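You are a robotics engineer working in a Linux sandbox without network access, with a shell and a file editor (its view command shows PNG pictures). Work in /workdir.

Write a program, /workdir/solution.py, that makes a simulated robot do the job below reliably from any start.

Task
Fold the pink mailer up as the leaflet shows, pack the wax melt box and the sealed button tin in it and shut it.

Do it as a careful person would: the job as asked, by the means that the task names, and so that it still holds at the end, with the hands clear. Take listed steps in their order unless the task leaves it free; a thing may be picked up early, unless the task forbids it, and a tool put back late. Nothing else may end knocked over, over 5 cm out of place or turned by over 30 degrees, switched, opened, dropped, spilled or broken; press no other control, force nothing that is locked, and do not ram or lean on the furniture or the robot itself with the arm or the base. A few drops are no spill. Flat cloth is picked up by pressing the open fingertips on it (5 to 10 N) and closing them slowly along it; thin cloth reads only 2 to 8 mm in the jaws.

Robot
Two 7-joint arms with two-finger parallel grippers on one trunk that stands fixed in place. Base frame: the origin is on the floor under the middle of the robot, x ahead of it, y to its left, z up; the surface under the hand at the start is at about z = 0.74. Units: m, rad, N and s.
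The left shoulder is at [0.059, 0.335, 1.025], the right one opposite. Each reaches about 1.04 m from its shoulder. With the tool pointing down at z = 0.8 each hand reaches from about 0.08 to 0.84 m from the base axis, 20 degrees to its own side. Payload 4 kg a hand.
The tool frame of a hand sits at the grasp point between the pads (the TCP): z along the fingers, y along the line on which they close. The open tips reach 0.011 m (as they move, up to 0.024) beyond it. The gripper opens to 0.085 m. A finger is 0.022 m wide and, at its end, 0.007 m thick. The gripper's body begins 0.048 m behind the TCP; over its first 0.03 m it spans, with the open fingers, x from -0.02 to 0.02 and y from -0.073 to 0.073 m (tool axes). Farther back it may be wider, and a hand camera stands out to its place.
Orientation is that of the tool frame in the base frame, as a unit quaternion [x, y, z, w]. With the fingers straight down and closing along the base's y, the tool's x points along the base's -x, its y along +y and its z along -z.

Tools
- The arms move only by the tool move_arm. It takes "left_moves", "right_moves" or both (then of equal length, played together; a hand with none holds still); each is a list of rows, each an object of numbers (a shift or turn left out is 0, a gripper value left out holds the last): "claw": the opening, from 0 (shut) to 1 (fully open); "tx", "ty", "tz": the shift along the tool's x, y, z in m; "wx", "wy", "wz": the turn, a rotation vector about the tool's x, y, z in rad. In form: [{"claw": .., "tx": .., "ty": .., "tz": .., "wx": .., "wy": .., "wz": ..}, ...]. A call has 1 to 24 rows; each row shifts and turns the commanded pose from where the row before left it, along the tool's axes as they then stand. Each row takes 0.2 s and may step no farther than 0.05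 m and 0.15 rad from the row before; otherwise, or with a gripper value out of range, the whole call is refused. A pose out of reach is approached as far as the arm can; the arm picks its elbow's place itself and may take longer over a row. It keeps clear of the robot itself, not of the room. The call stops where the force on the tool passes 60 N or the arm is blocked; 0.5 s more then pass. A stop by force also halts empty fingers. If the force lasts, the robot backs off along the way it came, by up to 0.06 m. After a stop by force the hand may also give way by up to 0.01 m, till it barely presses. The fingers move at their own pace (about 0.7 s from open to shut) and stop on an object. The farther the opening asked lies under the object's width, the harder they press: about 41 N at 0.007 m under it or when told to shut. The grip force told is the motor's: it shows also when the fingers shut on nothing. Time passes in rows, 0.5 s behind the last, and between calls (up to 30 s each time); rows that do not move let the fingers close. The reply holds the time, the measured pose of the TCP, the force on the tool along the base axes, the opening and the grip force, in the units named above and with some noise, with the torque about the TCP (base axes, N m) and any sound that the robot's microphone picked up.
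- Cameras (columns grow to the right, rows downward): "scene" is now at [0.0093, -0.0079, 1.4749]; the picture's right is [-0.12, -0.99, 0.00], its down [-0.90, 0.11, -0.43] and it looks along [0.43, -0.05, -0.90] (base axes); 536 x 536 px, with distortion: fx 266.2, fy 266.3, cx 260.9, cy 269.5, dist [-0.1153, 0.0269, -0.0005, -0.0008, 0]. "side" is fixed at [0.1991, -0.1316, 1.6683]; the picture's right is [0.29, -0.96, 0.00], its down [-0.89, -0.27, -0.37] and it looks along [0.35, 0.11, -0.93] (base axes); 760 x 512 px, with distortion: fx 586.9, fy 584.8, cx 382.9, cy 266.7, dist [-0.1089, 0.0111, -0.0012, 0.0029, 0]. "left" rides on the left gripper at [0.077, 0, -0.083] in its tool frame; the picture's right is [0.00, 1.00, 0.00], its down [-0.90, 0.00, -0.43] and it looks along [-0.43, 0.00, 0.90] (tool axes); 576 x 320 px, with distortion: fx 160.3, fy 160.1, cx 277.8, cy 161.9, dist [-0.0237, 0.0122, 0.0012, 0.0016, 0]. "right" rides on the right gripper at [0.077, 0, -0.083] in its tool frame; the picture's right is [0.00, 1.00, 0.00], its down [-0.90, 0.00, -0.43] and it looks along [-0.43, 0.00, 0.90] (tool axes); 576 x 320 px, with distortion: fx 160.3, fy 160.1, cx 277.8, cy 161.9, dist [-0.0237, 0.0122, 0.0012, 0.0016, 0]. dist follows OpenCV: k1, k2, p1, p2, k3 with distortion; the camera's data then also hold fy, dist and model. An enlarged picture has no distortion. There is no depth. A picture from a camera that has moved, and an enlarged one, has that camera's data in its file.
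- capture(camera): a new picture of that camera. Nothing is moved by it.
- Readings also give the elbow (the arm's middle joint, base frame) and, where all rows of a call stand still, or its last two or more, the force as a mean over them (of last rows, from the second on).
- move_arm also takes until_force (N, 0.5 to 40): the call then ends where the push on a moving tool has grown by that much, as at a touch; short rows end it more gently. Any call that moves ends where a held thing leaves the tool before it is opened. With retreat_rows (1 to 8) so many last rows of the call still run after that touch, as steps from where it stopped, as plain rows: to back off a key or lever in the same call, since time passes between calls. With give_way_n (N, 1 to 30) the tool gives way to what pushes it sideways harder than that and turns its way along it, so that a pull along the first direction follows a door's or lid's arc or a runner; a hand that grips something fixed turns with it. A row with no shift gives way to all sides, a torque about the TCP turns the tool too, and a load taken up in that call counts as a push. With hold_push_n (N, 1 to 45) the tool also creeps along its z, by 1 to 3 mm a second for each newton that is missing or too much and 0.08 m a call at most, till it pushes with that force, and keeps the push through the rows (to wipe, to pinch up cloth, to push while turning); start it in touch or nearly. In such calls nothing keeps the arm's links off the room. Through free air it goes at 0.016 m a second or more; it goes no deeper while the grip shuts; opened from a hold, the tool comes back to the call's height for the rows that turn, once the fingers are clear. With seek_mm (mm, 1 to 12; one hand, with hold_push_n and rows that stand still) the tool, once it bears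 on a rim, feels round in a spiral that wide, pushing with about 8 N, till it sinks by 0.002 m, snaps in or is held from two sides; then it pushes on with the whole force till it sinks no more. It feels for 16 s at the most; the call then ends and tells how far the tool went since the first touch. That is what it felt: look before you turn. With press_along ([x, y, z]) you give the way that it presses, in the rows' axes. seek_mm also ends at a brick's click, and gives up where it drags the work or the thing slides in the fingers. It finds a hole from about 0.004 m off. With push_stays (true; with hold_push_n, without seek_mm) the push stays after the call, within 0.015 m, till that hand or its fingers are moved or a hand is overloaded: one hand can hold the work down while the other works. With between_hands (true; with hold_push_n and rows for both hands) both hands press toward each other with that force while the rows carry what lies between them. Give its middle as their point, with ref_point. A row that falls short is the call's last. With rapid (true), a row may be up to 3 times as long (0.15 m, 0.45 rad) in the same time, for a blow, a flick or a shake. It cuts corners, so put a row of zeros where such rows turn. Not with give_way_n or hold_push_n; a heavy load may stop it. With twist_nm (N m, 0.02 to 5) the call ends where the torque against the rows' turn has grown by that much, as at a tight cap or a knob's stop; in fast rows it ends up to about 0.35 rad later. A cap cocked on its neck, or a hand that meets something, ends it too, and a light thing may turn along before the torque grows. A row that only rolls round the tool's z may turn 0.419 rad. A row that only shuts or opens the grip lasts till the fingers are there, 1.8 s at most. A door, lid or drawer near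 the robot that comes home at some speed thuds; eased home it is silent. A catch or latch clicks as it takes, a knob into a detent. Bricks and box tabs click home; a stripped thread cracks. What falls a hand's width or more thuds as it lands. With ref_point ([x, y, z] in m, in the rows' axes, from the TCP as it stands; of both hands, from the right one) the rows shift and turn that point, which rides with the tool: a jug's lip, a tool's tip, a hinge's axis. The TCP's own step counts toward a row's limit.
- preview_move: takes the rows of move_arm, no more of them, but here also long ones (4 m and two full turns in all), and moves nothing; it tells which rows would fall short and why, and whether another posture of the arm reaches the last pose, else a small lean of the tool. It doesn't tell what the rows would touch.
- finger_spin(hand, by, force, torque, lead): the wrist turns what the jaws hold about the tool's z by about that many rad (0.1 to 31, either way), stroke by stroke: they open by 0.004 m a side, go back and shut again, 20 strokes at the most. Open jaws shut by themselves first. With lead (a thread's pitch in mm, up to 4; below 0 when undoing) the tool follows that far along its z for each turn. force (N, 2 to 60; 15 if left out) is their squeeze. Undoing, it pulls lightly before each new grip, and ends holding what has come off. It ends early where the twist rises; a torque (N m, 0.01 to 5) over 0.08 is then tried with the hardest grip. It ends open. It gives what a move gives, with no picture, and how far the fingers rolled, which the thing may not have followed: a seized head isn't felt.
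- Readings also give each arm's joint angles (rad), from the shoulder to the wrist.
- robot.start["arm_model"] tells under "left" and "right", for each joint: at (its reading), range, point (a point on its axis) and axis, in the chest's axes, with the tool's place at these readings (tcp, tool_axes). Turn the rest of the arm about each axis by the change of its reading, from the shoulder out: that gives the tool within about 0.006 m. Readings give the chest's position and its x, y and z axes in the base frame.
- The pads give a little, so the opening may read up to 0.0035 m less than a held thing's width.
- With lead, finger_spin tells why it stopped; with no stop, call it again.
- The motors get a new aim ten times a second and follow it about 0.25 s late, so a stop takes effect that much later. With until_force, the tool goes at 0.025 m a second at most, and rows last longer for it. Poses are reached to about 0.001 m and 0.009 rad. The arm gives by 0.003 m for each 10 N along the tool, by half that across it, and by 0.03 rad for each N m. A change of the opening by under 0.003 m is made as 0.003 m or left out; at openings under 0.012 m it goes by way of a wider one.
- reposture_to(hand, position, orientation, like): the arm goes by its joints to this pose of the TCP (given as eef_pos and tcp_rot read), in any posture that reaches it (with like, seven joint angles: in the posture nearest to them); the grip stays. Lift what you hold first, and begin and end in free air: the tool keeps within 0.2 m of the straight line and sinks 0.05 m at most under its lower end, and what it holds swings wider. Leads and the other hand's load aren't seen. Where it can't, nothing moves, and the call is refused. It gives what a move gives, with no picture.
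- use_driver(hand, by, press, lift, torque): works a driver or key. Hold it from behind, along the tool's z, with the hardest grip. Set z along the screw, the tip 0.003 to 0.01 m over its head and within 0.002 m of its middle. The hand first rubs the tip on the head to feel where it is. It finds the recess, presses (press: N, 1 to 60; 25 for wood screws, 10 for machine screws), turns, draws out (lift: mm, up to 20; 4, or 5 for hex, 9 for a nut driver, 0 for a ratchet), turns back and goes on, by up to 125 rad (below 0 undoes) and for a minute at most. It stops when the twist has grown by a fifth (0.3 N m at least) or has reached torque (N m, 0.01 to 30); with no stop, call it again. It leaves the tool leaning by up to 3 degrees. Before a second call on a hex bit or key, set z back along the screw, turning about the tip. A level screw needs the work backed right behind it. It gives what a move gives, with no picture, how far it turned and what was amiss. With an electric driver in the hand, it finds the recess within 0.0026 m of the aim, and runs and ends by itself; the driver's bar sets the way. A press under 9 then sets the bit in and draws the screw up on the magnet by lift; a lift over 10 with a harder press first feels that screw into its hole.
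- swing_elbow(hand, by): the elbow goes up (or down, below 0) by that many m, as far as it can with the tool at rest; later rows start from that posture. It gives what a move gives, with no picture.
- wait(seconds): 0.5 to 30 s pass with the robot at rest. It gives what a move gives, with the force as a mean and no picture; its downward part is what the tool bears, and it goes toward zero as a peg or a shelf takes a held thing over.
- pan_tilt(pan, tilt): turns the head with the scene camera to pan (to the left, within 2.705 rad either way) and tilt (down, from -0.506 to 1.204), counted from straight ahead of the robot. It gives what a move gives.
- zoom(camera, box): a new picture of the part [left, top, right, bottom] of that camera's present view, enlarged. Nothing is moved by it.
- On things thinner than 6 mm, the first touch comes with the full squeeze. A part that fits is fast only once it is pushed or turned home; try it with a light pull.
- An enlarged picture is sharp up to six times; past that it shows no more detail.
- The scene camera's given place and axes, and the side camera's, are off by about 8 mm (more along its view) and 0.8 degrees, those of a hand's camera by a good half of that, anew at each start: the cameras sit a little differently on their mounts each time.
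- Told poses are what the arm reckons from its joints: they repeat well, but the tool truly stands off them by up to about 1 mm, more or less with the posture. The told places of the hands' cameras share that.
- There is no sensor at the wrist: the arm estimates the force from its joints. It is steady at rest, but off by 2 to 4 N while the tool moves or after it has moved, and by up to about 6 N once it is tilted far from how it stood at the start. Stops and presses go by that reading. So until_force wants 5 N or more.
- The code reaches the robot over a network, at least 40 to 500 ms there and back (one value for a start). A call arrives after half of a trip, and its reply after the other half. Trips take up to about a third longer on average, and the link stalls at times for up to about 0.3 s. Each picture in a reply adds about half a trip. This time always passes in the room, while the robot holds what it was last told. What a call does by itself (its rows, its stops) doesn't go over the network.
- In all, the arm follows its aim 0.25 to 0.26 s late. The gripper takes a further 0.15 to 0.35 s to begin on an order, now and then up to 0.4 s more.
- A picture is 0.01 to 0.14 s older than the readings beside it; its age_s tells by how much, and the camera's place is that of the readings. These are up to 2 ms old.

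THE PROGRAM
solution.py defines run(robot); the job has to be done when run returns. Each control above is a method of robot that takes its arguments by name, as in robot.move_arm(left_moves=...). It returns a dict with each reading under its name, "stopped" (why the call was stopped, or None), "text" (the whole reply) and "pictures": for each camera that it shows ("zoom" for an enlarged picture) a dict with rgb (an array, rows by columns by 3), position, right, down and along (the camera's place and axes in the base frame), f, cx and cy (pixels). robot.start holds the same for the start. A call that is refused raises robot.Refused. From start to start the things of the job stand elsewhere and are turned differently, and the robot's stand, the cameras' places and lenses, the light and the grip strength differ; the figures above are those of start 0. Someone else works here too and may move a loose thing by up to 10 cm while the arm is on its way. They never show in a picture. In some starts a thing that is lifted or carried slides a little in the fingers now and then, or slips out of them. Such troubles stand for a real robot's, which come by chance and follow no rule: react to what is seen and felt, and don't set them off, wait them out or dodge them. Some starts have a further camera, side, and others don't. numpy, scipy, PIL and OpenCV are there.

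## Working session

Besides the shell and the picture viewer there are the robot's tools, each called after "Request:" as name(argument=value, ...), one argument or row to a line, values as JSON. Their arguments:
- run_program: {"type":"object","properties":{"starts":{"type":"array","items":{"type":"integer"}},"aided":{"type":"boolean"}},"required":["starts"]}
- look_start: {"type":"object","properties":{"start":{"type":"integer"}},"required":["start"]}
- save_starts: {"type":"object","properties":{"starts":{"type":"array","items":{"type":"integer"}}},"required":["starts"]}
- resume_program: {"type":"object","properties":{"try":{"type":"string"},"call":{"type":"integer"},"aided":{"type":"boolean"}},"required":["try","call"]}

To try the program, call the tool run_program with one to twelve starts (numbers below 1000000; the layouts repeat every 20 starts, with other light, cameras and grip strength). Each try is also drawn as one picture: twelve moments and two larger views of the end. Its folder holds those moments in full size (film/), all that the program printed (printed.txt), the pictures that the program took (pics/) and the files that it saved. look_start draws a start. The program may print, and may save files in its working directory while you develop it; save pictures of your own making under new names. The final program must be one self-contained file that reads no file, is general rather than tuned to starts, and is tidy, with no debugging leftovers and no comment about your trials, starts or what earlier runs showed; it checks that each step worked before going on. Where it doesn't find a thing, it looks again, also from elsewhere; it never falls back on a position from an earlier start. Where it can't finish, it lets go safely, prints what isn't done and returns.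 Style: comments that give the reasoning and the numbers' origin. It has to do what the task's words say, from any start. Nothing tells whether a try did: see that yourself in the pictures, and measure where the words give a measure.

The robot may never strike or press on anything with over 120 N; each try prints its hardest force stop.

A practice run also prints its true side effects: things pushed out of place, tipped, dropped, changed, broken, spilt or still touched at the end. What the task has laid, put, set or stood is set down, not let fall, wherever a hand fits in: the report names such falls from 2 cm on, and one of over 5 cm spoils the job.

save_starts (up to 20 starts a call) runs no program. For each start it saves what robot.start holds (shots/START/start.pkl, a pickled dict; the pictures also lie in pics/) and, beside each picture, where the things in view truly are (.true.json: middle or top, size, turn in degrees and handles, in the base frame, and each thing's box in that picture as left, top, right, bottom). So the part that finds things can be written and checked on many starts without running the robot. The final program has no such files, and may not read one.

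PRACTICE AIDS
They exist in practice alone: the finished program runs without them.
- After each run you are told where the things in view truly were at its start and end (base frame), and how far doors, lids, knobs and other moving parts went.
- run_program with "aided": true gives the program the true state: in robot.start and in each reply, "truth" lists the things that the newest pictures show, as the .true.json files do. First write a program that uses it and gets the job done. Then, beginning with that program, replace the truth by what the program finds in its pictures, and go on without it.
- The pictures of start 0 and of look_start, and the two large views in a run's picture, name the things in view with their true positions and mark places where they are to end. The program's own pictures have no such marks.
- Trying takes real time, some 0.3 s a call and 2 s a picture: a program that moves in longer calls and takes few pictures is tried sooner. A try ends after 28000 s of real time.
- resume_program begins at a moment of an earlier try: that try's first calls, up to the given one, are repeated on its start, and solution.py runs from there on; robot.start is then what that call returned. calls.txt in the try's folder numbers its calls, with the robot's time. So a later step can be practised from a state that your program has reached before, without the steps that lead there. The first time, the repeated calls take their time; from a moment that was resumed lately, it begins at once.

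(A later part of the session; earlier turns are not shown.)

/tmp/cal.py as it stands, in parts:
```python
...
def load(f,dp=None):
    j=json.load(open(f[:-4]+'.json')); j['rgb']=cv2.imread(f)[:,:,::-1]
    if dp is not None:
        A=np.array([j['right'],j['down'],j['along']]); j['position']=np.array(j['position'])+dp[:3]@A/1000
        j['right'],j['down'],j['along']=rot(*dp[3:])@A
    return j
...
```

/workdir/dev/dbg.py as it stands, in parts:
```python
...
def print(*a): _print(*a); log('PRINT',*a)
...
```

```bash
cd /workdir; sed -n 255,585p src/d_job.py
```

```text
        return azimuth

    def set_down(self, side, item, point, azimuth, floor=0):
        """Lower the carried item until it stands, and let go."""
        def over(z):
            return tips([*point[:2], floor + GRASP_HEIGHT + z], down(azimuth), item.width)

        self.arms.go({side: over(18)}, carrying=True)
        self.arms.go({side: over(.3)}, touch=8, carrying=True)  # it may have slid down in the fingers
        self.arms.grip(side, item.width + 7)
        self.carried = None

    def park(self, item, swept):
        """Set an item aside, clear of the points that the work will sweep over."""
        other = self.tin if item is self.wax else self.wax
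        side = RIGHT if item.place[1] < 0 else LEFT
        azimuth = self.pick(item, side)
        x, y = (grid.ravel() for grid in np.meshgrid(np.arange(300, 700, 10), -side * np.arange(100, 400, 10)))
        spots = np.c_[x, y]
        room = np.min([np.linalg.norm(spots[:, None] - swept[:, :2], axis=2).min(1) - item.length / 2 - 30,
                       np.linalg.norm(spots - other.place[:2], axis=1) - 130, self.room.clearance(spots) - 75,
                       x - self.room.front - 60, y - self.room.right - 40], axis=0)
        # Best beside the lid, where a hand can later fetch it past the raised box.
        spot = spots[(20 * np.maximum(0, -room) + np.linalg.norm(spots - (600, -side * 260), axis=1)).argmin()]
        start, goal = self.local([item.place[:2], spot])
        turned = 150 * side - self.place[2]
        self.arms.go({side: [tips([*start[:2], CARRY_HEIGHT], down(azimuth), item.width),
                             tips([*goal[:2], CARRY_HEIGHT], down(turned), item.width)]}, carrying=True)
        self.set_down(side, item, goal, turned)
        self.arms.back_out(side, 130)
        item.place = np.r_[spot, 0]

    # ---- laying the blank out

    def route(self):
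        """Places along which the flat blank can slide to where it is folded: lid away, as near the bench as may be."""
        points = panel_points({}, 25)
        margin = 155  # the finger that lifts the front wall stands on the table before it
        goal = self.room.nearest_free(BENCH - (15, 0, 0), points, margin)
        # Nearer to the robot, the left arm needs the blank a little to the right to bend its elbow enough.
        goal = self.room.nearest_free(goal - (0, .3 * max(0, BENCH[0] - 15 - goal[0]), 0), points, margin)
        shares = span(0, 1, 1 / max(1, abs(goal[2] - self.place[2]) / 8, gap(goal[None], self.place[None]) / 25))
        straight = [place_of(between(self.place, goal, share)) for share in shares[:-1]]
        return [self.room.nearest_free(place, points) for place in straight] + [goal]

    def lay_out(self):
        """Clear the items out of the way and slide the blank square in front of the robot."""
        self.find_items(self.wax, self.tin)
        self.measure()
        for _ in range(12):  # the wrists follow a turn of about 50 degrees, so it may take several drags
            route = self.route()
            side_lanes = [(x, y, 0) for x in range(-280, 281, 20) for y in (-45, 0, 45)]
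            swept = np.vstack([apply(frame(place), panel_points({}, 20)) for place in route]
                              + [apply(between(route[-1], self.bench, share), side_lanes) for share in (0, .5, 1)])
            in_the_way = [item for item in (self.wax, self.tin) if gap(item.footprint(item.place), swept) < 16]
            if in_the_way:
                self.retire(*HAND)
                self.park(in_the_way[0], swept)
                self.find_items(self.wax, self.tin)
            elif np.all(np.abs(route[-1] - self.place) < (9, 12, 3)):
                return
            else:
                self.drag([place for place in route if abs(place[2] - self.place[2]) <= 48])
        raise Failed('the blank does not follow the fingers')

    def drag(self, route):
        """Slide the blank along the places with a fingertip of each hand pressed on it."""
        start, half_way = self.place, place_of(between(self.place, route[-1], .5))
        spots = panel_points({}, 12, .55)
        nearest = np.minimum(*(apply(frame(place), spots)[:, 0] for place in (start, route[-1])))
        on_table = nearest > self.room.front + 30
        x, y, _ = apply(frame(half_way), spots).T
        # Far apart and on a line through the centroid, the two fingers steer it best.
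        away = np.abs(x - apply(frame(half_way), CENTROID)[0])
        spot = {side: spots[(-side * y - .4 * away + 1000 * on_table).argmax()] for side in HAND}

        def finger(side, z):
            return tips([*spot[side][:2], z], down(180 - 45 * side - half_way[2]))

        self.arms.go({side: [finger(side, 150), finger(side, 60)] for side in HAND}, grip={side: 0 for side in HAND})
        if not self.measure():
            self.arms.go({side: finger(side, 9) for side in HAND})
            self.arms.go({side: finger(side, -1) for side in HAND}, step=5)  # the arms give: about 7 N each
            motions = [self.in_room(np.eye(4), place) for place in route]
            self.arms.go({side: [motion @ finger(side, -1) for motion in motions] for side in HAND}, step=12, turn=5)
            self.set_place(route[-1])
        self.arms.go({side: shift(z=140) @ self.arms.aim(side) for side in HAND})
        self.measure()

    # ---- holding the mailer by its front wall

    def check_pinch(self, side, what):
        if not 1.5 < self.arms.opening(side) < 7:  # a load pries the jaws open by up to 3 mm
            raise Failed(f'the {HAND[side]} hand does not hold the {what}')

    def hold(self, side):
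        """Have that hand pinch the front wall and keep it upright."""
        if self.holder == side:
            return self.check_pinch(side, 'front wall')
        self.retire(side)
        if self.holder:
            self.move(side, [pose([150, FRONT, 170], down(0, 40)), HOLD @ shift(z=-60), HOLD], 50)
            self.arms.grip(side, 0)
            self.check_pinch(side, 'front wall')
            self.let_go()
            self.holder = side
            return None
        for _ in range(3):
            # A wall that has sprung back is taken as it leans, then set upright.
            leaning = about(rot(x=.7 * (90 - self.folds['front'])), [0, FRONT, MID]) @ HOLD
            self.move(side, leaning @ shift(z=-90), 50)
            if not self.measure([side]):
                break
        self.move(side, [leaning @ shift(z=-45), leaning])
        self.arms.grip(side, 0)
        self.holder = side
        self.check_pinch(side, 'front wall')
        self.move(side, HOLD)
        self.folds['front'] = 90
        return None

    def let_go(self):
        """Release the front wall."""
        if self.holder:
            side, self.holder = self.holder, None
            self.arms.grip(side, 50)
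            self.arms.back_out(side, 60)
            self.move(side, pose([170, FRONT, 180], down(0, 30)))
            self.retire(side)

    def begin(self, side, elbow=ELBOW_HALF):
        """Free that hand for a fold while the other holds the mailer."""
        self.hold(-side)
        self.retire(side, elbow=elbow)

    def slide(self, goal):
        """Slide the held mailer over the table."""
        self.arms.go({self.holder: self.in_room(mirror(HOLD, self.holder), goal)}, step=20, turn=4)
        self.set_place(goal)

    # ---- folding
    # Creases spring back by almost half of the angle that they were bent to, so each is bent well beyond its place.

    def front_wall(self):
        """The left hand holds the floor down; a right fingertip lifts the wall's edge and bends it over."""
        x, spread = 30, rot(x=-20) @ down(90)

        def rim(angle, inward=0):
            return np.array([x, FRONT - (WALL - inward) * cos(angle), MID + (WALL - inward) * sin(angle)])

        def on_edge(angle, inward, dz=0):
            return tips(rim(angle, inward) + (0, -6.5, dz - 2.2), down(180))

        def under_rim(angle):
            return tips(rim(angle), down(-90), offset=(-11, 0, -14))

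        def on_face(angle, radius=53):
            point = [x, FRONT - radius * cos(angle) - MID * sin(angle), MID + radius * sin(angle) - MID * cos(angle)]
            return tips(point, rot(x=np.interp(angle, [90, 140], [0, 15])) @ down(-90), offset=(-11, 0, 0))

        def on_floor(z, y=12):
            return tips([-10, y, z], spread, 85)

        self.retire(*HAND, elbow=ELBOW_OUT)
        self.arms.go({LEFT: [tips([-10, 12, 200], down(0), 85), on_floor(100)],
                      RIGHT: shift(100, -30) @ on_edge(0, -6, 200)}, grip={LEFT: 85, RIGHT: 0})
        if self.measure([LEFT, RIGHT], front=(0, 88)):
            raise Failed('the blank has been moved')
        flat = self.folds['front'] < 25
        self.move(RIGHT, on_edge(0, -6, 50))
        self.arms.go({LEFT: on_floor(9)})
        # The arms give by 1 mm for 1.9 N: this presses with some 35 N, and the second move trims it to that.
        self.arms.go({LEFT: shift(-2) @ on_floor(-16, 5)}, step=6)
        self.arms.go({LEFT: shift(*.55 * (self.arms.force(LEFT) - (0, 4, 35))) @ self.arms.aim(LEFT)}, step=8)
        for push in (12, 14, 16, 18) if flat else ():
            # Pushed end on with some 12 N, the card's edge sticks to the finger and rides up with it.
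            self.move(RIGHT, on_edge(0, -6, 10))
            self.move(RIGHT, on_edge(0, -6, -1.5), step=6)
            idle = self.arms.force(RIGHT)[1]
            self.move(RIGHT, on_edge(0, 7, -1), step=4)
            inward = 7 + np.clip(.6 * (push + self.arms.force(RIGHT)[1] - idle), 0, 8)
            self.move(RIGHT, [on_edge(0, inward, -1)] * 3 + [on_edge(angle, inward) for angle in span(0, 60, 3)])
            if idle - self.arms.force(RIGHT)[1] > 5:  # the wall still bears on the finger
                break
            self.move(RIGHT, on_edge(0, -6, 50))
        # The wall has sprung back to about 30 degrees: now the finger fits under it and can bend it over.
        self.move(RIGHT, [tips([x, -128, 52], down(180)), tips([x, -128, 52], down(-90)),
                          tips([x, -128, 22], down(-90)), under_rim(35)])
        self.move(RIGHT, [under_rim(angle) for angle in span(35, 80, 15)])
        self.move(RIGHT, [on_face(angle) for angle in (90, *span(90, 140, 8))], step=10, dwell=8)
        self.move(RIGHT, [on_face(100), shift(0, -50, 20) @ on_face(90), shift(100, -50, 150) @ on_face(90)], step=25)
        self.arms.go({LEFT: [on_floor(9), on_floor(120)]}, step=20)
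        self.folds['front'] = 76
        self.move(RIGHT, READY)
        self.measure([LEFT], front=(0, 100))
        if self.folds['front'] < 50:
            raise Failed('the front wall has not stayed up')

    def back_wall(self):
        """Tip the blank by its front wall until the right hand can pinch the lid, and swing the lid over."""
        self.begin(RIGHT, ELBOW_HIGH)
        begin = max(0, self.folds.get('back', 0))
        self.folds.setdefault('lid', 0)

        def carried(angle):
            # Once the lid has risen clear of the leaflet, the hands take the mailer on to the bench.
            tip = about(rot(y=-np.interp(angle, [0, 48], [18, 0])), [-110, 0, 0])
            share = np.interp(angle, [max(48, begin), max(96, begin + 30)], [0, 1])
            return inv(self.arms.frame) @ between(self.place, self.bench, share) @ tip

        def holder(angle):
            # The front wall is rolled out of the lid's way toward the end.
            return about(rot(x=np.interp(angle, [0, 48, 90, 150], [8, 0, 0, 25])), [0, FRONT, MID]) @ mirror(HOLD, LEFT)

        def on_lid(angle, lid):
            return panel_frames({'back': angle, 'lid': lid})['lid'] @ pose([104, 172, MID], EDGEWISE)

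        grasp = carried(begin) @ on_lid(begin, self.folds['lid'])
        self.move(RIGHT, [tips([250, 50, 220], down(180)), tips([250, 130, 200], down(90, 30)),
                          grasp @ shift(z=-75)], 50)
        self.arms.go({LEFT: carried(begin) @ holder(begin)}, turn=4)
        self.move(RIGHT, grasp, step=20)
        self.arms.grip(RIGHT, 0)
        self.check_pinch(RIGHT, 'lid')
        # The lid is bent back on the way, so that it passes over the front wall and later stays open.
        angles = span(begin, 150, 8)
        lids = np.interp(angles, [max(56, begin), 150], [self.folds['lid'], -50])
        self.arms.go({LEFT: [carried(angle) @ holder(angle) for angle in angles],
                      RIGHT: [carried(angle) @ on_lid(angle, lid) for angle, lid in zip(angles, lids)]}, step=20)
        self.set_place(self.bench)
        # These are the angles that the creases spring back to; the table has bent the ears outward.
        self.folds.update({'back': 86, 'lid': -27, 'left back ear': -36, 'right back ear': -36})
        self.check_pinch(RIGHT, 'lid')
        for depth in (8, 14, 20):  # press the crease on, with 25 to 40 N
            self.move(RIGHT, shift(0, -.3 * depth, -.95 * depth) @ on_lid(150, -50), step=4)
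            if self.arms.force(RIGHT)[2] > 40:
                break
        self.arms.wait(10)  # a crease that is held takes a little more set
        self.move(RIGHT, on_lid(150, -50))
        self.arms.grip(RIGHT, 25)
        shares = span(0, 1, 1 / 6)
        self.arms.go({LEFT: [holder(150 - 60 * share) for share in shares],
                      RIGHT: [on_lid(150 - 56 * share, -50 + 25 * share) for share in shares]})
        self.arms.grip(RIGHT, 55)
        self.arms.back_out(RIGHT, 80)
        self.inspect_side(RIGHT, back=(0, 110))
        if self.folds['back'] < 72:
            raise Failed('the back wall has not stayed up')

    def inspect_side(self, side, **ranges):
        """Measure from above that side of the box, where its walls and ears show against the table."""
        if self.holder:
            self.check_pinch(self.holder, 'front wall')
        self.move(side, [tips([230, 20, 120], down(180, 40)), tips([160, 0, 75], down(180, 40))], 0)
        self.measure([side], **ranges)

    def ears(self, side):
        """Sweep both ears of one side in with the closed fingertips, almost flat onto their walls.

        That leaves them at about 87 degrees. At under 80 their lower edges jam the side wall as it rises.
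        """
        self.begin(side)
        back, front = (f'{HAND[side]} {end} ear' for end in ('back', 'front'))

        def at(x, y, z=15, yaw=0):
            return tips([x, y, z], rot(z=yaw) @ down(-90, 50))

        self.move(side, at(204, 50, 90), 0)
        if self.folds.get(back, 0) < 55:
            self.move(side, [at(204, 103, 90), at(174, 103, 25), at(112, 103)])
            self.move(side, [at(116, 82), at(124, 64), at(126, 52)], step=12)
        self.move(side, [at(116, 36), at(104, 24), at(92, 21, yaw=-10), at(74, 24, yaw=-15), at(50, 36, yaw=-15)],
                  step=12, dwell=2)
        self.move(side, [at(79, 15, yaw=-10), at(124, 10, 20)])
        if self.folds.get(front, 0) < 55:
            self.move(side, [at(174, 0, 30), at(174, -76, 25), at(126, -76)])
            self.move(side, at(126, -52), step=12)
        self.move(side, [at(116, -36), at(104, -24), at(95, -21.6), at(70, -23, yaw=6), at(51, -33, yaw=12)],
                  step=12, dwell=2)
        self.move(side, [at(75, -20, yaw=5), at(124, -15, 20), at(194, 0, 75)])
        self.folds.update({back: 87, front: 87})
        self.inspect_side(side, back=(60, 110), **{back: (-40, 120), front: (-40, 120)})
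        if min(self.folds[back], self.folds[front]) < 55:
            raise Failed('an ear has not stayed in')

    def nudge(self, side):
        """Hold the back wall upright for a while: a side wall does not lock while it leans out by over 10 degrees."""
        def at(x, y, z=36):
            return tips([x, y, z], down(180, 75))

        self.move(side, [at(190, 95, 72), at(70, 95)], 0)
        self.move(side, at(70, 61), step=10)
        self.arms.wait(30)
        self.move(side, [at(70, 85), at(190, 85, 72)])

    def side_wall(self, side):
        """Lift a side strip, roll it over the ears between the jaws and press its tabs into the floor."""
        outer, top, inner = (f'{HAND[side]} {part}' for part in ('outer', 'top', 'inner'))
        locked = self.clicks_before.setdefault(side, self.arms.clicks) + 2  # each tab clicks once, in whichever try
        if self.folds.get(outer, 90) < 25:
            self.ears(side)  # a wall that was tried and did not rise has been jammed by an ear
        self.begin(side)
        if side == LEFT:
            self.nudge(side)

        def tipped(angle):
            return mirror(about(rot(y=-angle), [-100, 0, 0]) @ mirror(HOLD, LEFT), side)

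        def finger(point, opening=0, edge=0):  # the upper finger's pad, or its outer edge, at a point
            return mirror(tips(point, down(-90, 55), opening, (0, opening / 2 + edge, 0)), side)

        def under_strip(angle, radius):
            # Lifted near its end, the strip bends at all three creases in these proportions.
            frames = panel_frames({'right outer': angle, 'right top': .34 * angle, 'right inner': .26 * angle})
            return apply(frames['right inner'], (165 + radius, 0, 0))

        def jaws(lean, z, opening=44, x=95.5):  # the outer finger's pad at x
            return tips([x, 0, z], down(-90, lean), opening, (0, -opening / 2, 0))

        # The holding hand tips the mailer, so that the fingers get under the strip.
        self.arms.go({side: finger([280, 0, 60])}, grip={side: 0})
        self.arms.go({side: finger([260, 0, 28]), -side: tipped(14)})
        self.arms.go({side: finger([198, 0, 24])})
        lift = [finger(under_strip(angle, 42), edge=6.2) for angle in range(24, 65, 8)]
        self.arms.go({side: [finger([200, 0, 38])] + lift, -side: [tipped(7), tipped(0)]}, step=20)
        # The jaws open and roll upright astride the wall, which curls the strip over into the box.
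        self.arms.go({side: finger(under_strip(64, 36), 44, 6.2)}, grip={side: 44}, dwell=3)
        self.move(side, [jaws(55, 54, x=108), jaws(50, 54)], step=10)
        self.move(side, [jaws(35, 52), jaws(20, 48)], step=10, turn=5)
        self.move(side, [jaws(5, 40), jaws(0, 31)], step=10, turn=5)
        self.move(side, jaws(0, 30, 36), 36, dwell=2)
```

```bash
cd /workdir; ls runs/059_start847/pics | grep png | head -60; cat > /tmp/cast.py <<'E'
import glob,json,cv2,numpy as np,sys
# the table's colour as each camera sees it during the survey
def mode(rgb):
    rgb=cv2.GaussianBlur(rgb.astype(np.float32),(0,0),.8)+4
    red,blue=np.log(rgb[...,0]/rgb[...,1]),np.log(rgb[...,2]/rgb[...,1])
    ok=(rgb.max(-1)>55)&(rgb.max(-1)<252)
    H,xe,ye=np.histogram2d(red[ok],blue[ok],bins=100,range=[[-.5,.5],[-.5,.5]])
    H=cv2.GaussianBlur(H,(0,0),1.5)
    out=[]
    for k in range(3):
        i,j=np.unravel_index(H.argmax(),H.shape)
        r,b=xe[i]+.005,ye[j]+.005
        m=ok&(np.abs(red-r)<.05)&(np.abs(blue-b)<.05)
        out.append('(%+.2f %+.2f %2.0f%% g%3.0f)'%(r,b,100*m.mean(),np.median(rgb[...,1][m])))
        H[max(0,i-8):i+9,max(0,j-8):j+9]=0
    return ' '.join(out)
for d in sorted(glob.glob('/workdir/runs/059*')):
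    for cam in('zoom','right','left'):
        f=sorted(glob.glob(d+f'/pics/*_{cam}.png'))
        f=[x for x in f if not x.split('/')[-1].startswith('000')][0]
        print(d[-9:],f[-14:],mode(cv2.imread(f)[:,:,::-1]))
E
python3 /tmp/cast.py
```

```text
000_left.png
000_right.png
000_scene.png
000_side.png
005_scene.png
006_zoom.png
008_right.png
011_right.png
013_right.png
019_left.png
022_left.png
024_left.png
029_zoom.png
030_zoom.png
031_zoom.png
032_zoom.png
035_left.png
037_left.png
050_zoom.png
052_right.png
054_right.png
067_zoom.png
070_zoom.png
076_zoom.png
082_zoom.png
083_left.png
085_right.png
104_zoom.png
105_left.png
111_zoom.png
112_left.png
140_zoom.png
141_right.png
156_zoom.png
157_right.png
171_zoom.png
172_left.png
186_zoom.png
187_right.png
201_zoom.png
202_left.png
215_zoom.png
216_right.png
229_zoom.png
230_left.png
244_zoom.png
245_right.png
start1049 s/006_zoom.png (-0.12 +0.04 36% g176) (+0.31 -0.02 17% g175) (+0.04 -0.04 23% g 71)
start1049 /008_right.png (-0.12 +0.06 33% g179) (+0.32 +0.01 19% g174) (+0.22 -0.38 15% g175)
start1049 s/019_left.png (-0.14 +0.05 37% g185) (+0.30 -0.01 17% g174) (+0.04 -0.08  7% g200)
start1150 s/006_zoom.png (-0.17 +0.07 39% g147) (+0.30 +0.02 23% g149) (+0.03 -0.08  6% g166)
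start1150 /008_right.png (+0.21 +0.06 22% g151) (-0.24 +0.10 22% g152) (+0.12 -0.33 16% g139)
start1150 s/019_left.png (-0.11 +0.05 30% g168) (+0.33 -0.01 18% g165) (+0.06 -0.10  6% g192)
start1251 s/006_zoom.png (-0.09 +0.03 42% g174) (+0.33 -0.02 19% g170) (+0.08 -0.06 10% g 72)
start1251 /008_right.png (-0.09 +0.01 29% g196) (+0.31 -0.04 12% g182) (+0.24 -0.42 10% g190)
start1251 s/019_left.png (-0.14 +0.06 37% g190) (+0.21 +0.02 14% g191) (+0.01 -0.07  7% g203)
_start140 s/006_zoom.png (-0.14 +0.05 44% g142) (+0.34 -0.01 22% g142) (+0.08 -0.09  8% g180)
_start140 /008_right.png (-0.14 +0.07 32% g179) (+0.31 +0.02 22% g174) (+0.21 -0.36 14% g173)
_start140 s/019_left.png (-0.10 +0.05 34% g144) (+0.35 -0.01 20% g150) (+0.08 -0.10  7% g160)
_start241 s/006_zoom.png (-0.16 +0.08 37% g178) (+0.29 +0.02 21% g177) (-0.01 -0.02 17% g 70)
_start241 /008_right.png (-0.11 +0.04 24% g174) (+0.32 -0.02 22% g174) (+0.23 -0.40 15% g160)
_start241 s/019_left.png (-0.14 +0.06 31% g177) (+0.31 +0.02 23% g165) (+0.05 -0.08  6% g196)
_start342 s/006_zoom.png (-0.14 +0.08 40% g169) (+0.31 +0.03 19% g165) (+0.04 -0.06  5% g220)
_start342 /008_right.png (-0.12 +0.08 23% g203) (+0.34 +0.03  9% g162) (+0.23 -0.35  6% g187)
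_start342 s/019_left.png (-0.12 +0.07 30% g175) (+0.28 +0.02 11% g186) (+0.05 -0.07  7% g173)
_start443 s/006_zoom.png (-0.15 +0.06 43% g174) (+0.29 +0.01 17% g171) (+0.04 -0.08  8% g215)
_start443 /008_right.png (-0.12 +0.06 32% g159) (+0.27 +0.01 23% g156) (+0.22 -0.35 14% g150)
_start443 s/019_left.png (-0.14 +0.08 32% g196) (+0.19 -0.29  7% g188) (+0.03 -0.06  7% g209)
_start544 s/006_zoom.png (-0.11 +0.06 42% g157) (+0.34 +0.01 20% g146) (+0.07 -0.09  6% g200)
_start544 /008_right.png (-0.09 +0.05 35% g172) (+0.34 -0.01 20% g160) (+0.26 -0.38 13% g162)
_start544 s/019_left.png (-0.09 +0.05 38% g177) (+0.34 -0.01 16% g173) (+0.07 -0.09  7% g208)
_start645 s/007_zoom.png (-0.12 +0.08 44% g185) (+0.32 +0.03 10% g181) (+0.05 -0.01 10% g 72)
_start645 /009_right.png (-0.04 +0.02 29% g188) (+0.30 -0.41 13% g173) (+0.15 -0.14  8% g159)
_start645 s/020_left.png (-0.10 +0.06 34% g171) (+0.27 +0.01 20% g179) (+0.22 -0.32  9% g166)
_start746 s/006_zoom.png (-0.14 +0.04 42% g156) (+0.33 -0.02 22% g151) (+0.06 -0.10  7% g170)
_start746 /008_right.png (-0.15 +0.05 35% g171) (+0.29 -0.01 20% g159) (+0.20 -0.38 13% g185)
_start746 s/019_left.png (-0.18 +0.08 39% g165) (+0.27 +0.03 19% g163) (+0.01 -0.06  7% g173)
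_start847 s/006_zoom.png (-0.12 +0.05 40% g152) (+0.34 -0.01 24% g147) (+0.23 -0.40  8% g152)
_start847 /008_right.png (+0.04 -0.04 24% g155) (+0.49 -0.09 23% g144) (+0.40 -0.49 13% g149)
_start847 s/019_left.png (-0.12 +0.06 32% g190) (+0.32 +0.01 16% g175) (+0.22 -0.36  8% g174)
_start948 s/006_zoom.png (-0.11 +0.08 46% g144) (+0.34 +0.03 24% g137) (+0.08 -0.07  6% g151)
_start948 /008_right.png (-0.14 +0.07 32% g129) (+0.34 +0.02 23% g123) (+0.23 -0.38 13% g124)
_start948 s/019_left.png (-0.11 +0.05 32% g168) (+0.34 -0.01 21% g165) (+0.08 -0.09  7% g199)
```

```bash
cd /workdir; cat > /tmp/cast2.py <<'E'
exec(open('/tmp/cast.py').read().split('for d in sorted')[0])
for d,cam in(('847','right'),('1150','right'),('645','right')):
    for f in sorted(glob.glob(f'/workdir/runs/059_start{d}/pics/*_{cam}.png')):
        print(d,f[-14:],mode(cv2.imread(f)[:,:,::-1]))
E
python3 /tmp/cast2.py; ls -d shots/* | wc -l; ls -d runs/* | wc -l; ls shots | head -50 | tr '\n' ' '
```

```text
847 /000_right.png (+0.04 -0.03 20% g170) (+0.49 -0.09 11% g141) (+0.39 -0.47 18% g159)
847 /008_right.png (+0.04 -0.04 24% g155) (+0.49 -0.09 23% g144) (+0.40 -0.49 13% g149)
847 /011_right.png (+0.04 -0.04 20% g150) (+0.21 -0.16 22% g 52) (+0.49 -0.09 10% g138)
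847 /013_right.png (+0.04 -0.03 26% g151) (+0.49 -0.09 15% g133) (+0.34 -0.38 13% g172)
847 /052_right.png (+0.04 -0.03 15% g142) (+0.49 -0.09 19% g139) (+0.39 -0.47 15% g147)
847 /054_right.png (+0.04 -0.03 23% g150) (+0.49 -0.09 17% g143) (+0.39 -0.47 12% g147)
847 /085_right.png (+0.04 -0.03 11% g153) (+0.49 -0.09 14% g132) (+0.21 -0.14 18% g 60)
847 /141_right.png (+0.04 -0.03 28% g141) (+0.22 -0.15 17% g 57) (+0.49 -0.08  6% g113)
847 /157_right.png (+0.04 -0.03 28% g143) (+0.22 -0.15 16% g 58) (+0.49 -0.08  5% g116)
847 /187_right.png (+0.04 -0.03 29% g142) (+0.22 -0.15 16% g 57) (+0.49 -0.08  8% g111)
847 /216_right.png (+0.04 -0.03 29% g152) (+0.22 -0.15 16% g 60) (+0.40 -0.49  6% g142)
847 /245_right.png (+0.04 -0.03 29% g137) (+0.22 -0.15 14% g 55) (+0.49 -0.08  9% g110)
1150 /000_right.png (-0.24 +0.10 21% g157) (+0.12 -0.32 15% g141) (+0.21 +0.06 10% g142)
1150 /008_right.png (+0.21 +0.06 22% g151) (-0.24 +0.10 22% g152) (+0.12 -0.33 16% g139)
1150 /011_right.png (+0.21 +0.06 17% g159) (-0.24 +0.10 19% g139) (-0.06 -0.03 10% g161)
1150 /013_right.png (-0.24 +0.10 29% g142) (+0.21 +0.06 21% g154) (+0.09 -0.24 13% g163)
1150 /050_right.png (+0.22 +0.06 15% g133) (-0.26 +0.11 13% g147) (-0.08 +0.02 11% g 71)
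1150 /108_right.png (-0.26 +0.11 29% g126) (+0.29 +0.06 20% g 77) (-0.08 +0.01  8% g 60)
1150 /124_right.png (-0.26 +0.11 30% g133) (+0.29 +0.05 22% g 80) (-0.08 +0.01  9% g 61)
1150 /225_right.png (-0.24 +0.11 33% g129) (+0.26 +0.06 16% g 97) (-0.08 +0.01  8% g 60)
1150 /268_right.png (-0.24 +0.11 42% g112) (-0.06 -0.04 12% g149) (+0.11 -0.32 13% g132)
1150 /270_right.png (-0.24 +0.11 58% g123) (+0.11 -0.32 10% g145) (-0.04 -0.04  5% g135)
1150 /282_right.png (-0.24 +0.10 55% g149) (+0.22 +0.06  9% g127) (+0.12 -0.33  7% g139)
1150 /283_right.png (-0.24 +0.10 55% g161) (+0.22 +0.06  9% g135) (+0.12 -0.33  7% g151)
1150 /298_right.png (-0.24 +0.11 35% g136) (+0.26 +0.06 15% g 94) (-0.08 +0.01 10% g 62)
1150 /315_right.png (-0.24 +0.10 41% g137) (-0.08 +0.01 12% g 63) (+0.31 +0.06 12% g 70)
1150 /360_right.png (-0.24 +0.10 41% g153) (-0.06 -0.01 14% g152) (+0.21 -0.24  5% g 75)
645 /000_right.png (-0.06 +0.02 26% g181) (+0.30 -0.41 16% g161) (+0.32 -0.03  7% g177)
645 /009_right.png (-0.04 +0.02 29% g188) (+0.30 -0.41 13% g173) (+0.15 -0.14  8% g159)
645 /012_right.png (-0.04 +0.02 17% g201) (+0.12 -0.08 27% g 61) (+0.27 -0.11  4% g170)
645 /014_right.png (-0.04 +0.02 30% g181) (+0.19 -0.10  8% g 53) (+0.29 -0.39  5% g176)
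645 /077_right.png (+0.12 -0.08 27% g 67) (-0.06 +0.02 15% g186) (+0.35 -0.41  5% g141)
645 /133_right.png (-0.04 +0.02 30% g193) (+0.12 -0.08 24% g 75) (+0.40 -0.03 11% g156)
645 /150_right.png (-0.04 +0.02 30% g187) (+0.12 -0.08 23% g 72) (+0.39 -0.03 12% g155)
645 /254_right.png (-0.04 +0.02 32% g175) (+0.12 -0.08 24% g 69) (+0.40 -0.03 10% g144)
645 /297_right.png (-0.04 +0.02 24% g176) (+0.12 -0.12 13% g178) (+0.30 -0.41 10% g169)
645 /299_right.png (-0.04 +0.02 36% g182) (+0.46 -0.08  9% g149) (+0.14 -0.12 12% g107)
645 /311_right.png (-0.04 +0.02 51% g184) (+0.30 -0.39  7% g160) (+0.45 -0.03  5% g113)
645 /312_right.png (-0.04 +0.02 51% g178) (+0.30 -0.39  7% g155) (+0.36 -0.03  5% g164)
645 /327_right.png (-0.04 +0.02 33% g191) (+0.12 -0.08 24% g 74) (+0.39 -0.03 10% g158)
645 /344_right.png (-0.04 +0.02 37% g179) (+0.12 -0.08 25% g 73) (+0.46 -0.07 14% g 91)
645 /389_right.png (-0.04 +0.02 43% g175) (+0.14 -0.09 15% g144) (+0.41 -0.34  5% g 84)
40
152
0 1 10 11 12 13 14 15 16 17 18 19 2 20 21 22 23 24 25 26 27 28 29 3 30 31 32 33 34 35 36 37 38 39 4 5 6 7 8 9 
```

```bash
cd /workdir; ls shots/0 shots/0/pics; cat > /tmp/cast3.py <<'E'
import glob,json,cv2,numpy as np,sys,pickle
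def ratios(rgb):
    rgb=cv2.GaussianBlur(rgb.astype(np.float32),(0,0),.8)+4
    return rgb,np.log(rgb[...,[0,2]]/rgb[...,[1]])
def cast(rgb):
    rgb,r=ratios(rgb); b=rgb.max(-1)
    r=r[(b>55)&(b<252)]
    warm=r[:,0]-r[:,1]
    t=np.median(r[warm<np.percentile(warm,10)],0)
    seed=t
    for _ in range(2):
        m=(np.abs(r-t)<.07).all(1); t=np.median(r[m],0)
    return seed-(-.125,.055),t-(-.125,.055),m.sum()/b.size,(b>252).mean(),np.median(rgb[...,1][(b>55)&(b<252)][m])
if __name__=='__main__':
  rows=[]
  for d in sorted(glob.glob('/workdir/shots/*'),key=lambda s:int(s.split('/')[-1])):
    s=pickle.load(open(d+'/start.pkl','rb'))
    o=[]
    for cam in('scene','left','right','side'):
        if cam not in s['pictures']: continue
        seed,t,share,gl,g=cast(s['pictures'][cam]['rgb'])
        o.append('%s %+.2f %+.2f %2.0f%% gl%2.0f g%3.0f%s'%(cam[0],*t,100*share,100*gl,g,' !' if np.abs(seed-t).max()>.04 else '  '))
    print(d.split('/')[-1].rjust(4),' | '.join(o))
E
python3 /tmp/cast3.py
```

```text
shots/0:
pics
start.pkl

shots/0/pics:
000_left.json
000_left.png
000_left.true.json
000_right.json
000_right.png
000_right.true.json
000_scene.json
000_scene.png
000_scene.true.json
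000_side.json
000_side.png
000_side.true.json
   0 s -0.01 +0.00 10% gl 2 g198   | l -0.02 -0.00 30% gl 0 g177   | r +0.00 -0.00 30% gl 3 g186   | s +0.02 -0.01 28% gl 1 g170  
   1 s +0.02 -0.01  9% gl 2 g185   | l -0.01 +0.00 36% gl 0 g171   | r -0.05 +0.02 25% gl 0 g184   | s -0.03 -0.00 22% gl 0 g173  
   2 s -0.01 +0.01  8% gl 2 g192   | l +0.02 -0.01 32% gl 2 g189   | r -0.01 -0.00 19% gl 1 g184   | s +0.02 -0.02 19% gl 1 g168  
   3 s -0.05 +0.01 11% gl 3 g191   | l -0.07 +0.01 39% gl 1 g177   | r -0.03 +0.01 29% gl 0 g178   | s -0.02 +0.02 23% gl 0 g143  
   4 s -0.02 -0.01 12% gl 0 g161   | l +0.01 -0.02 34% gl10 g191   | r -0.01 +0.02 13% gl 1 g192   | s -0.02 +0.03 30% gl 1 g164  
   5 s +0.01 -0.04 12% gl 2 g179   | l +0.02 -0.04 37% gl 0 g158   | r -0.01 -0.02 27% gl 0 g157   | s -0.02 -0.03 25% gl 0 g148  
   6 s +0.01 -0.03 13% gl 1 g180   | l -0.02 -0.01 31% gl 5 g182   | r -0.00 -0.02 25% gl 9 g187   | s -0.02 +0.00 27% gl 8 g185  
   7 s +0.03 -0.03  7% gl 3 g198   | l -0.01 -0.02 32% gl 0 g189   | r -0.03 +0.01 25% gl 0 g169   | s -0.01 -0.02 20% gl 0 g180  
   8 s +0.00 +0.03 10% gl20 g212   | l +0.02 +0.00 32% gl11 g203   | r -0.04 +0.05 29% gl 0 g181   | s -0.05 +0.07 25% gl 0 g168  
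   9 s -0.03 +0.05 10% gl 0 g163   | l +0.01 +0.03 33% gl 0 g141   | r +0.00 +0.02 24% gl 0 g154   | s -0.03 +0.06 26% gl 0 g147  
  10 s +0.00 -0.02 12% gl 0 g191   | l +0.05 -0.07 34% gl25 g213   | r -0.04 +0.00 24% gl 3 g202   | s -0.01 -0.00 24% gl10 g193  
  11 s +0.02 -0.04  7% gl 4 g192   | l -0.00 -0.02 36% gl 2 g185   | r +0.00 -0.00 23% gl 3 g190   | s -0.01 -0.03 21% gl 1 g180  
  12 s -0.04 +0.07 10% gl 0 g168   | l -0.02 +0.05 34% gl 3 g187   | r -0.02 +0.05 30% gl 0 g160   | s -0.03 +0.06 21% gl 1 g148  
  13 s +0.02 +0.01 16% gl 2 g185   | l +0.00 +0.02 33% gl 6 g189   | r -0.01 +0.02 20% gl 0 g168   | s -0.02 +0.02 20% gl 0 g164  
  14 s -0.01 +0.01 10% gl 1 g191   | l -0.07 +0.03 30% gl 1 g188   | r -0.07 +0.03 23% gl 0 g180   | s -0.03 -0.01 26% gl 1 g182  
  15 s -0.07 +0.08  6% gl 4 g203   | l -0.07 +0.07 36% gl 0 g191   | r -0.01 +0.02 20% gl 0 g184   | s -0.02 +0.01 27% gl 0 g155  
  16 s -0.00 +0.02  8% gl11 g212   | l -0.00 +0.01 32% gl 0 g187   | r +0.01 +0.01 23% gl38 g214   | s -0.02 +0.04 24% gl 0 g160  
  17 s -0.01 -0.03 11% gl 6 g199   | l +0.04 -0.05 25% gl22 g220   | r +0.01 -0.03 26% gl 0 g171   | s -0.01 -0.02 22% gl 6 g183  
  18 s +0.02 -0.05 10% gl 7 g201   | l +0.03 -0.01 39% gl16 g211   | r +0.01 -0.04 31% gl 0 g168   | s +0.02 -0.06 29% gl 0 g134  
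  19 s -0.04 +0.07  7% gl 0 g170   | l -0.03 +0.07 34% gl 0 g172   | r -0.02 +0.06 28% gl 0 g158   | s -0.03 +0.05 22% gl 0 g164  
  20 s +0.01 -0.03 12% gl 0 g184   | l +0.05 -0.05 34% gl22 g206   | r -0.04 -0.01 29% gl30 g213   | s +0.05 -0.04 23% gl 0 g162  
  21 s +0.01 +0.00 10% gl 0 g170   | l -0.00 +0.00 34% gl 6 g197   | r +0.01 -0.01 26% gl 1 g177   | s +0.03 -0.00 22% gl 1 g166  
  22 s +0.02 -0.02  7% gl 1 g187   | l +0.00 +0.00 31% gl10 g206   | r +0.00 +0.01 25% gl 0 g178   | s -0.01 +0.01 18% gl 0 g161  
  23 s +0.02 -0.05 12% gl 0 g180   | l -0.05 +0.02 31% gl 1 g191   | r +0.01 -0.02 29% gl 0 g168   | s +0.02 -0.04 30% gl 0 g169  
  24 s +0.01 -0.01 11% gl 5 g181   | l -0.02 -0.00 34% gl16 g201   | r -0.04 +0.00 25% gl 1 g175   | s -0.01 -0.01 25% gl18 g194  
  25 s +0.04 -0.02 13% gl 9 g200   | l +0.05 -0.01 33% gl13 g186   | r -0.02 -0.01 28% gl 0 g177   | s +0.08 -0.03 28% gl 1 g164  
  26 s -0.01 -0.03 11% gl 3 g193   | l +0.05 -0.06 27% gl 0 g173   | r +0.00 -0.04 26% gl21 g202   | s +0.02 -0.04 20% gl 1 g168  
  27 s -0.02 +0.03  8% gl 3 g203   | l -0.02 +0.01 34% gl 5 g198   | r -0.02 +0.03 27% gl 2 g194   | s -0.01 +0.02 24% gl 0 g182  
  28 s -0.03 -0.00  8% gl 0 g180   | l +0.00 -0.00 32% gl 1 g178   | r +0.01 -0.02 24% gl 3 g163   | s -0.01 +0.00 21% gl33 g218  
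  29 s +0.03 -0.01  8% gl12 g207   | l -0.04 +0.03 32% gl 0 g174   | r -0.02 +0.02 24% gl 6 g198   | s +0.01 +0.03 20% gl36 g207  
  30 s +0.06 -0.07  9% gl19 g219   | l +0.04 -0.05 22% gl44 g231   | r +0.05 -0.06 25% gl14 g190   | s +0.05 -0.07 24% gl 0 g180  
  31 s -0.01 +0.01 11% gl 3 g200   | l -0.02 +0.02 13% gl17 g209   | r +0.01 +0.01 29% gl15 g198   | s +0.00 +0.01 31% gl 2 g179  
  32 s +0.00 +0.01 12% gl 5 g187   | l -0.04 +0.05 36% gl 2 g179   | r +0.00 +0.00 27% gl 0 g169   | s -0.04 +0.03 25% gl 1 g174  
  33 s -0.01 +0.02  8% gl 0 g171   | l -0.03 +0.02 32% gl 2 g192   | r -0.03 +0.03 25% gl 0 g161   | s -0.02 +0.01 23% gl 1 g179  
  34 s -0.02 +0.01  9% gl 0 g185   | l -0.00 +0.00 33% gl12 g206   | r +0.03 +0.01 24% gl 0 g181   | s -0.02 +0.04 22% gl 2 g179  
  35 s +0.04 -0.05  8% gl 5 g196   | l +0.03 -0.05 14% gl 0 g168   | r +0.00 -0.02 31% gl 2 g180   | s +0.06 -0.05 33% gl 0 g150  
  36 s +0.03 -0.00 10% gl 7 g209   | l +0.02 +0.00 31% gl23 g209   | r +0.02 +0.01 27% gl 0 g194   | s +0.03 -0.01 23% gl 2 g181  
  37 s -0.05 +0.03 10% gl 1 g188   | l -0.02 +0.02 30% gl 0 g173   | r -0.02 +0.01 17% gl 0 g169   | s -0.05 +0.02 23% gl 0 g163  
  38 s +0.02 -0.03 13% gl 1 g184   | l +0.01 -0.05 37% gl 0 g173   | r +0.01 -0.04 31% gl 0 g154   | s +0.03 -0.04 31% gl 0 g146  
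  39 s +0.06 +0.00  9% gl11 g202   | l -0.05 +0.05 37% gl 3 g180   | r +0.02 +0.02 27% gl10 g188   | s +0.02 +0.01 22% gl 1 g158  
```

Request:
save_starts(
  starts=[2000,2001,2002,2003,2004,2005,2006,2007,2008,2009,2010,2011,2012,2013,2014,2015,2016,2017,2018,2019],
)

```text
shots/2000: start.pkl, pics/000_scene.true.json, pics/000_right.true.json, pics/000_left.true.json, pics/000_side.true.json
shots/2001: start.pkl, pics/000_scene.true.json, pics/000_right.true.json, pics/000_left.true.json, pics/000_side.true.json
shots/2002: start.pkl, pics/000_scene.true.json, pics/000_right.true.json, pics/000_left.true.json, pics/000_side.true.json
shots/2003: start.pkl, pics/000_scene.true.json, pics/000_right.true.json, pics/000_left.true.json, pics/000_side.true.json
shots/2004: start.pkl, pics/000_scene.true.json, pics/000_right.true.json, pics/000_left.true.json, pics/000_side.true.json
shots/2005: start.pkl, pics/000_scene.true.json, pics/000_right.true.json, pics/000_left.true.json, pics/000_side.true.json
shots/2006: start.pkl, pics/000_scene.true.json, pics/000_right.true.json, pics/000_left.true.json, pics/000_side.true.json
shots/2007: start.pkl, pics/000_scene.true.json, pics/000_right.true.json, pics/000_left.true.json, pics/000_side.true.json
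shots/2008: start.pkl, pics/000_scene.true.json, pics/000_right.true.json, pics/000_left.true.json, pics/000_side.true.json
shots/2009: start.pkl, pics/000_scene.true.json, pics/000_right.true.json, pics/000_left.true.json, pics/000_side.true.json
shots/2010: start.pkl, pics/000_scene.true.json, pics/000_right.true.json, pics/000_left.true.json, pics/000_side.true.json
shots/2011: start.pkl, pics/000_scene.true.json, pics/000_right.true.json, pics/000_left.true.json, pics/000_side.true.json
shots/2012: start.pkl, pics/000_scene.true.json, pics/000_right.true.json, pics/000_left.true.json, pics/000_side.true.json
shots/2013: start.pkl, pics/000_scene.true.json, pics/000_right.true.json, pics/000_left.true.json, pics/000_side.true.json
shots/2014: start.pkl, pics/000_scene.true.json, pics/000_right.true.json, pics/000_left.true.json, pics/000_side.true.json
shots/2015: start.pkl, pics/000_scene.true.json, pics/000_right.true.json, pics/000_left.true.json, pics/000_side.true.json
shots/2016: start.pkl, pics/000_scene.true.json, pics/000_right.true.json, pics/000_left.true.json, pics/000_side.true.json
shots/2017: start.pkl, pics/000_scene.true.json, pics/000_right.true.json, pics/000_left.true.json, pics/000_side.true.json
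shots/2018: start.pkl, pics/000_scene.true.json, pics/000_right.true.json, pics/000_left.true.json, pics/000_side.true.json
shots/2019: start.pkl, pics/000_scene.true.json, pics/000_right.true.json, pics/000_left.true.json, pics/000_side.true.json
```

Request:
save_starts(
  starts=[2020,2021,2022,2023,2024,2025,2026,2027,2028,2029,2030,2031,2032,2033,2034,2035,2036,2037,2038,2039],
)

```text
shots/2020: start.pkl, pics/000_scene.true.json, pics/000_right.true.json, pics/000_left.true.json, pics/000_side.true.json
shots/2021: start.pkl, pics/000_scene.true.json, pics/000_right.true.json, pics/000_left.true.json, pics/000_side.true.json
shots/2022: start.pkl, pics/000_scene.true.json, pics/000_right.true.json, pics/000_left.true.json, pics/000_side.true.json
shots/2023: start.pkl, pics/000_scene.true.json, pics/000_right.true.json, pics/000_left.true.json, pics/000_side.true.json
shots/2024: start.pkl, pics/000_scene.true.json, pics/000_right.true.json, pics/000_left.true.json, pics/000_side.true.json
shots/2025: start.pkl, pics/000_scene.true.json, pics/000_right.true.json, pics/000_left.true.json, pics/000_side.true.json
shots/2026: start.pkl, pics/000_scene.true.json, pics/000_right.true.json, pics/000_left.true.json, pics/000_side.true.json
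shots/2027: start.pkl, pics/000_scene.true.json, pics/000_right.true.json, pics/000_left.true.json, pics/000_side.true.json
shots/2028: start.pkl, pics/000_scene.true.json, pics/000_right.true.json, pics/000_left.true.json, pics/000_side.true.json
shots/2029: start.pkl, pics/000_scene.true.json, pics/000_right.true.json, pics/000_left.true.json, pics/000_side.true.json
shots/2030: start.pkl, pics/000_scene.true.json, pics/000_right.true.json, pics/000_left.true.json, pics/000_side.true.json
shots/2031: start.pkl, pics/000_scene.true.json, pics/000_right.true.json, pics/000_left.true.json, pics/000_side.true.json
shots/2032: start.pkl, pics/000_scene.true.json, pics/000_right.true.json, pics/000_left.true.json, pics/000_side.true.json
shots/2033: start.pkl, pics/000_scene.true.json, pics/000_right.true.json, pics/000_left.true.json, pics/000_side.true.json
shots/2034: start.pkl, pics/000_scene.true.json, pics/000_right.true.json, pics/000_left.true.json, pics/000_side.true.json
shots/2035: start.pkl, pics/000_scene.true.json, pics/000_right.true.json, pics/000_left.true.json, pics/000_side.true.json
shots/2036: start.pkl, pics/000_scene.true.json, pics/000_right.true.json, pics/000_left.true.json, pics/000_side.true.json
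shots/2037: start.pkl, pics/000_scene.true.json, pics/000_right.true.json, pics/000_left.true.json, pics/000_side.true.json
shots/2038: start.pkl, pics/000_scene.true.json, pics/000_right.true.json, pics/000_left.true.json, pics/000_side.true.json
shots/2039: start.pkl, pics/000_scene.true.json, pics/000_right.true.json, pics/000_left.true.json, pics/000_side.true.json
```

Request:
save_starts(
  starts=[2040,2041,2042,2043,2044,2045,2046,2047,2048,2049,2050,2051,2052,2053,2054,2055,2056,2057,2058,2059],
)

```text
shots/2040: start.pkl, pics/000_scene.true.json, pics/000_right.true.json, pics/000_left.true.json, pics/000_side.true.json
shots/2041: start.pkl, pics/000_scene.true.json, pics/000_right.true.json, pics/000_left.true.json, pics/000_side.true.json
shots/2042: start.pkl, pics/000_scene.true.json, pics/000_right.true.json, pics/000_left.true.json, pics/000_side.true.json
shots/2043: start.pkl, pics/000_scene.true.json, pics/000_right.true.json, pics/000_left.true.json, pics/000_side.true.json
shots/2044: start.pkl, pics/000_scene.true.json, pics/000_right.true.json, pics/000_left.true.json, pics/000_side.true.json
shots/2045: start.pkl, pics/000_scene.true.json, pics/000_right.true.json, pics/000_left.true.json, pics/000_side.true.json
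shots/2046: start.pkl, pics/000_scene.true.json, pics/000_right.true.json, pics/000_left.true.json, pics/000_side.true.json
shots/2047: start.pkl, pics/000_scene.true.json, pics/000_right.true.json, pics/000_left.true.json, pics/000_side.true.json
shots/2048: start.pkl, pics/000_scene.true.json, pics/000_right.true.json, pics/000_left.true.json, pics/000_side.true.json
shots/2049: start.pkl, pics/000_scene.true.json, pics/000_right.true.json, pics/000_left.true.json, pics/000_side.true.json
shots/2050: start.pkl, pics/000_scene.true.json, pics/000_right.true.json, pics/000_left.true.json, pics/000_side.true.json
shots/2051: start.pkl, pics/000_scene.true.json, pics/000_right.true.json, pics/000_left.true.json, pics/000_side.true.json
shots/2052: start.pkl, pics/000_scene.true.json, pics/000_right.true.json, pics/000_left.true.json, pics/000_side.true.json
shots/2053: start.pkl, pics/000_scene.true.json, pics/000_right.true.json, pics/000_left.true.json, pics/000_side.true.json
shots/2054: start.pkl, pics/000_scene.true.json, pics/000_right.true.json, pics/000_left.true.json, pics/000_side.true.json
shots/2055: start.pkl, pics/000_scene.true.json, pics/000_right.true.json, pics/000_left.true.json, pics/000_side.true.json
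shots/2056: start.pkl, pics/000_scene.true.json, pics/000_right.true.json, pics/000_left.true.json, pics/000_side.true.json
shots/2057: start.pkl, pics/000_scene.true.json, pics/000_right.true.json, pics/000_left.true.json, pics/000_side.true.json
shots/2058: start.pkl, pics/000_scene.true.json, pics/000_right.true.json, pics/000_left.true.json, pics/000_side.true.json
shots/2059: start.pkl, pics/000_scene.true.json, pics/000_right.true.json, pics/000_left.true.json, pics/000_side.true.json
```

Request:
save_starts(
  starts=[2060,2061,2062,2063,2064,2065,2066,2067,2068,2069,2070,2071,2072,2073,2074,2075,2076,2077,2078,2079],
)

```text
shots/2060: start.pkl, pics/000_scene.true.json, pics/000_right.true.json, pics/000_left.true.json, pics/000_side.true.json
shots/2061: start.pkl, pics/000_scene.true.json, pics/000_right.true.json, pics/000_left.true.json, pics/000_side.true.json
shots/2062: start.pkl, pics/000_scene.true.json, pics/000_right.true.json, pics/000_left.true.json, pics/000_side.true.json
shots/2063: start.pkl, pics/000_scene.true.json, pics/000_right.true.json, pics/000_left.true.json, pics/000_side.true.json
shots/2064: start.pkl, pics/000_scene.true.json, pics/000_right.true.json, pics/000_left.true.json, pics/000_side.true.json
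shots/2065: start.pkl, pics/000_scene.true.json, pics/000_right.true.json, pics/000_left.true.json, pics/000_side.true.json
shots/2066: start.pkl, pics/000_scene.true.json, pics/000_right.true.json, pics/000_left.true.json, pics/000_side.true.json
shots/2067: start.pkl, pics/000_scene.true.json, pics/000_right.true.json, pics/000_left.true.json, pics/000_side.true.json
shots/2068: start.pkl, pics/000_scene.true.json, pics/000_right.true.json, pics/000_left.true.json, pics/000_side.true.json
shots/2069: start.pkl, pics/000_scene.true.json, pics/000_right.true.json, pics/000_left.true.json, pics/000_side.true.json
shots/2070: start.pkl, pics/000_scene.true.json, pics/000_right.true.json, pics/000_left.true.json, pics/000_side.true.json
shots/2071: start.pkl, pics/000_scene.true.json, pics/000_right.true.json, pics/000_left.true.json, pics/000_side.true.json
shots/2072: start.pkl, pics/000_scene.true.json, pics/000_right.true.json, pics/000_left.true.json, pics/000_side.true.json
shots/2073: start.pkl, pics/000_scene.true.json, pics/000_right.true.json, pics/000_left.true.json, pics/000_side.true.json
shots/2074: start.pkl, pics/000_scene.true.json, pics/000_right.true.json, pics/000_left.true.json, pics/000_side.true.json
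shots/2075: start.pkl, pics/000_scene.true.json, pics/000_right.true.json, pics/000_left.true.json, pics/000_side.true.json
shots/2076: start.pkl, pics/000_scene.true.json, pics/000_right.true.json, pics/000_left.true.json, pics/000_side.true.json
shots/2077: start.pkl, pics/000_scene.true.json, pics/000_right.true.json, pics/000_left.true.json, pics/000_side.true.json
shots/2078: start.pkl, pics/000_scene.true.json, pics/000_right.true.json, pics/000_left.true.json, pics/000_side.true.json
shots/2079: start.pkl, pics/000_scene.true.json, pics/000_right.true.json, pics/000_left.true.json, pics/000_side.true.json
```

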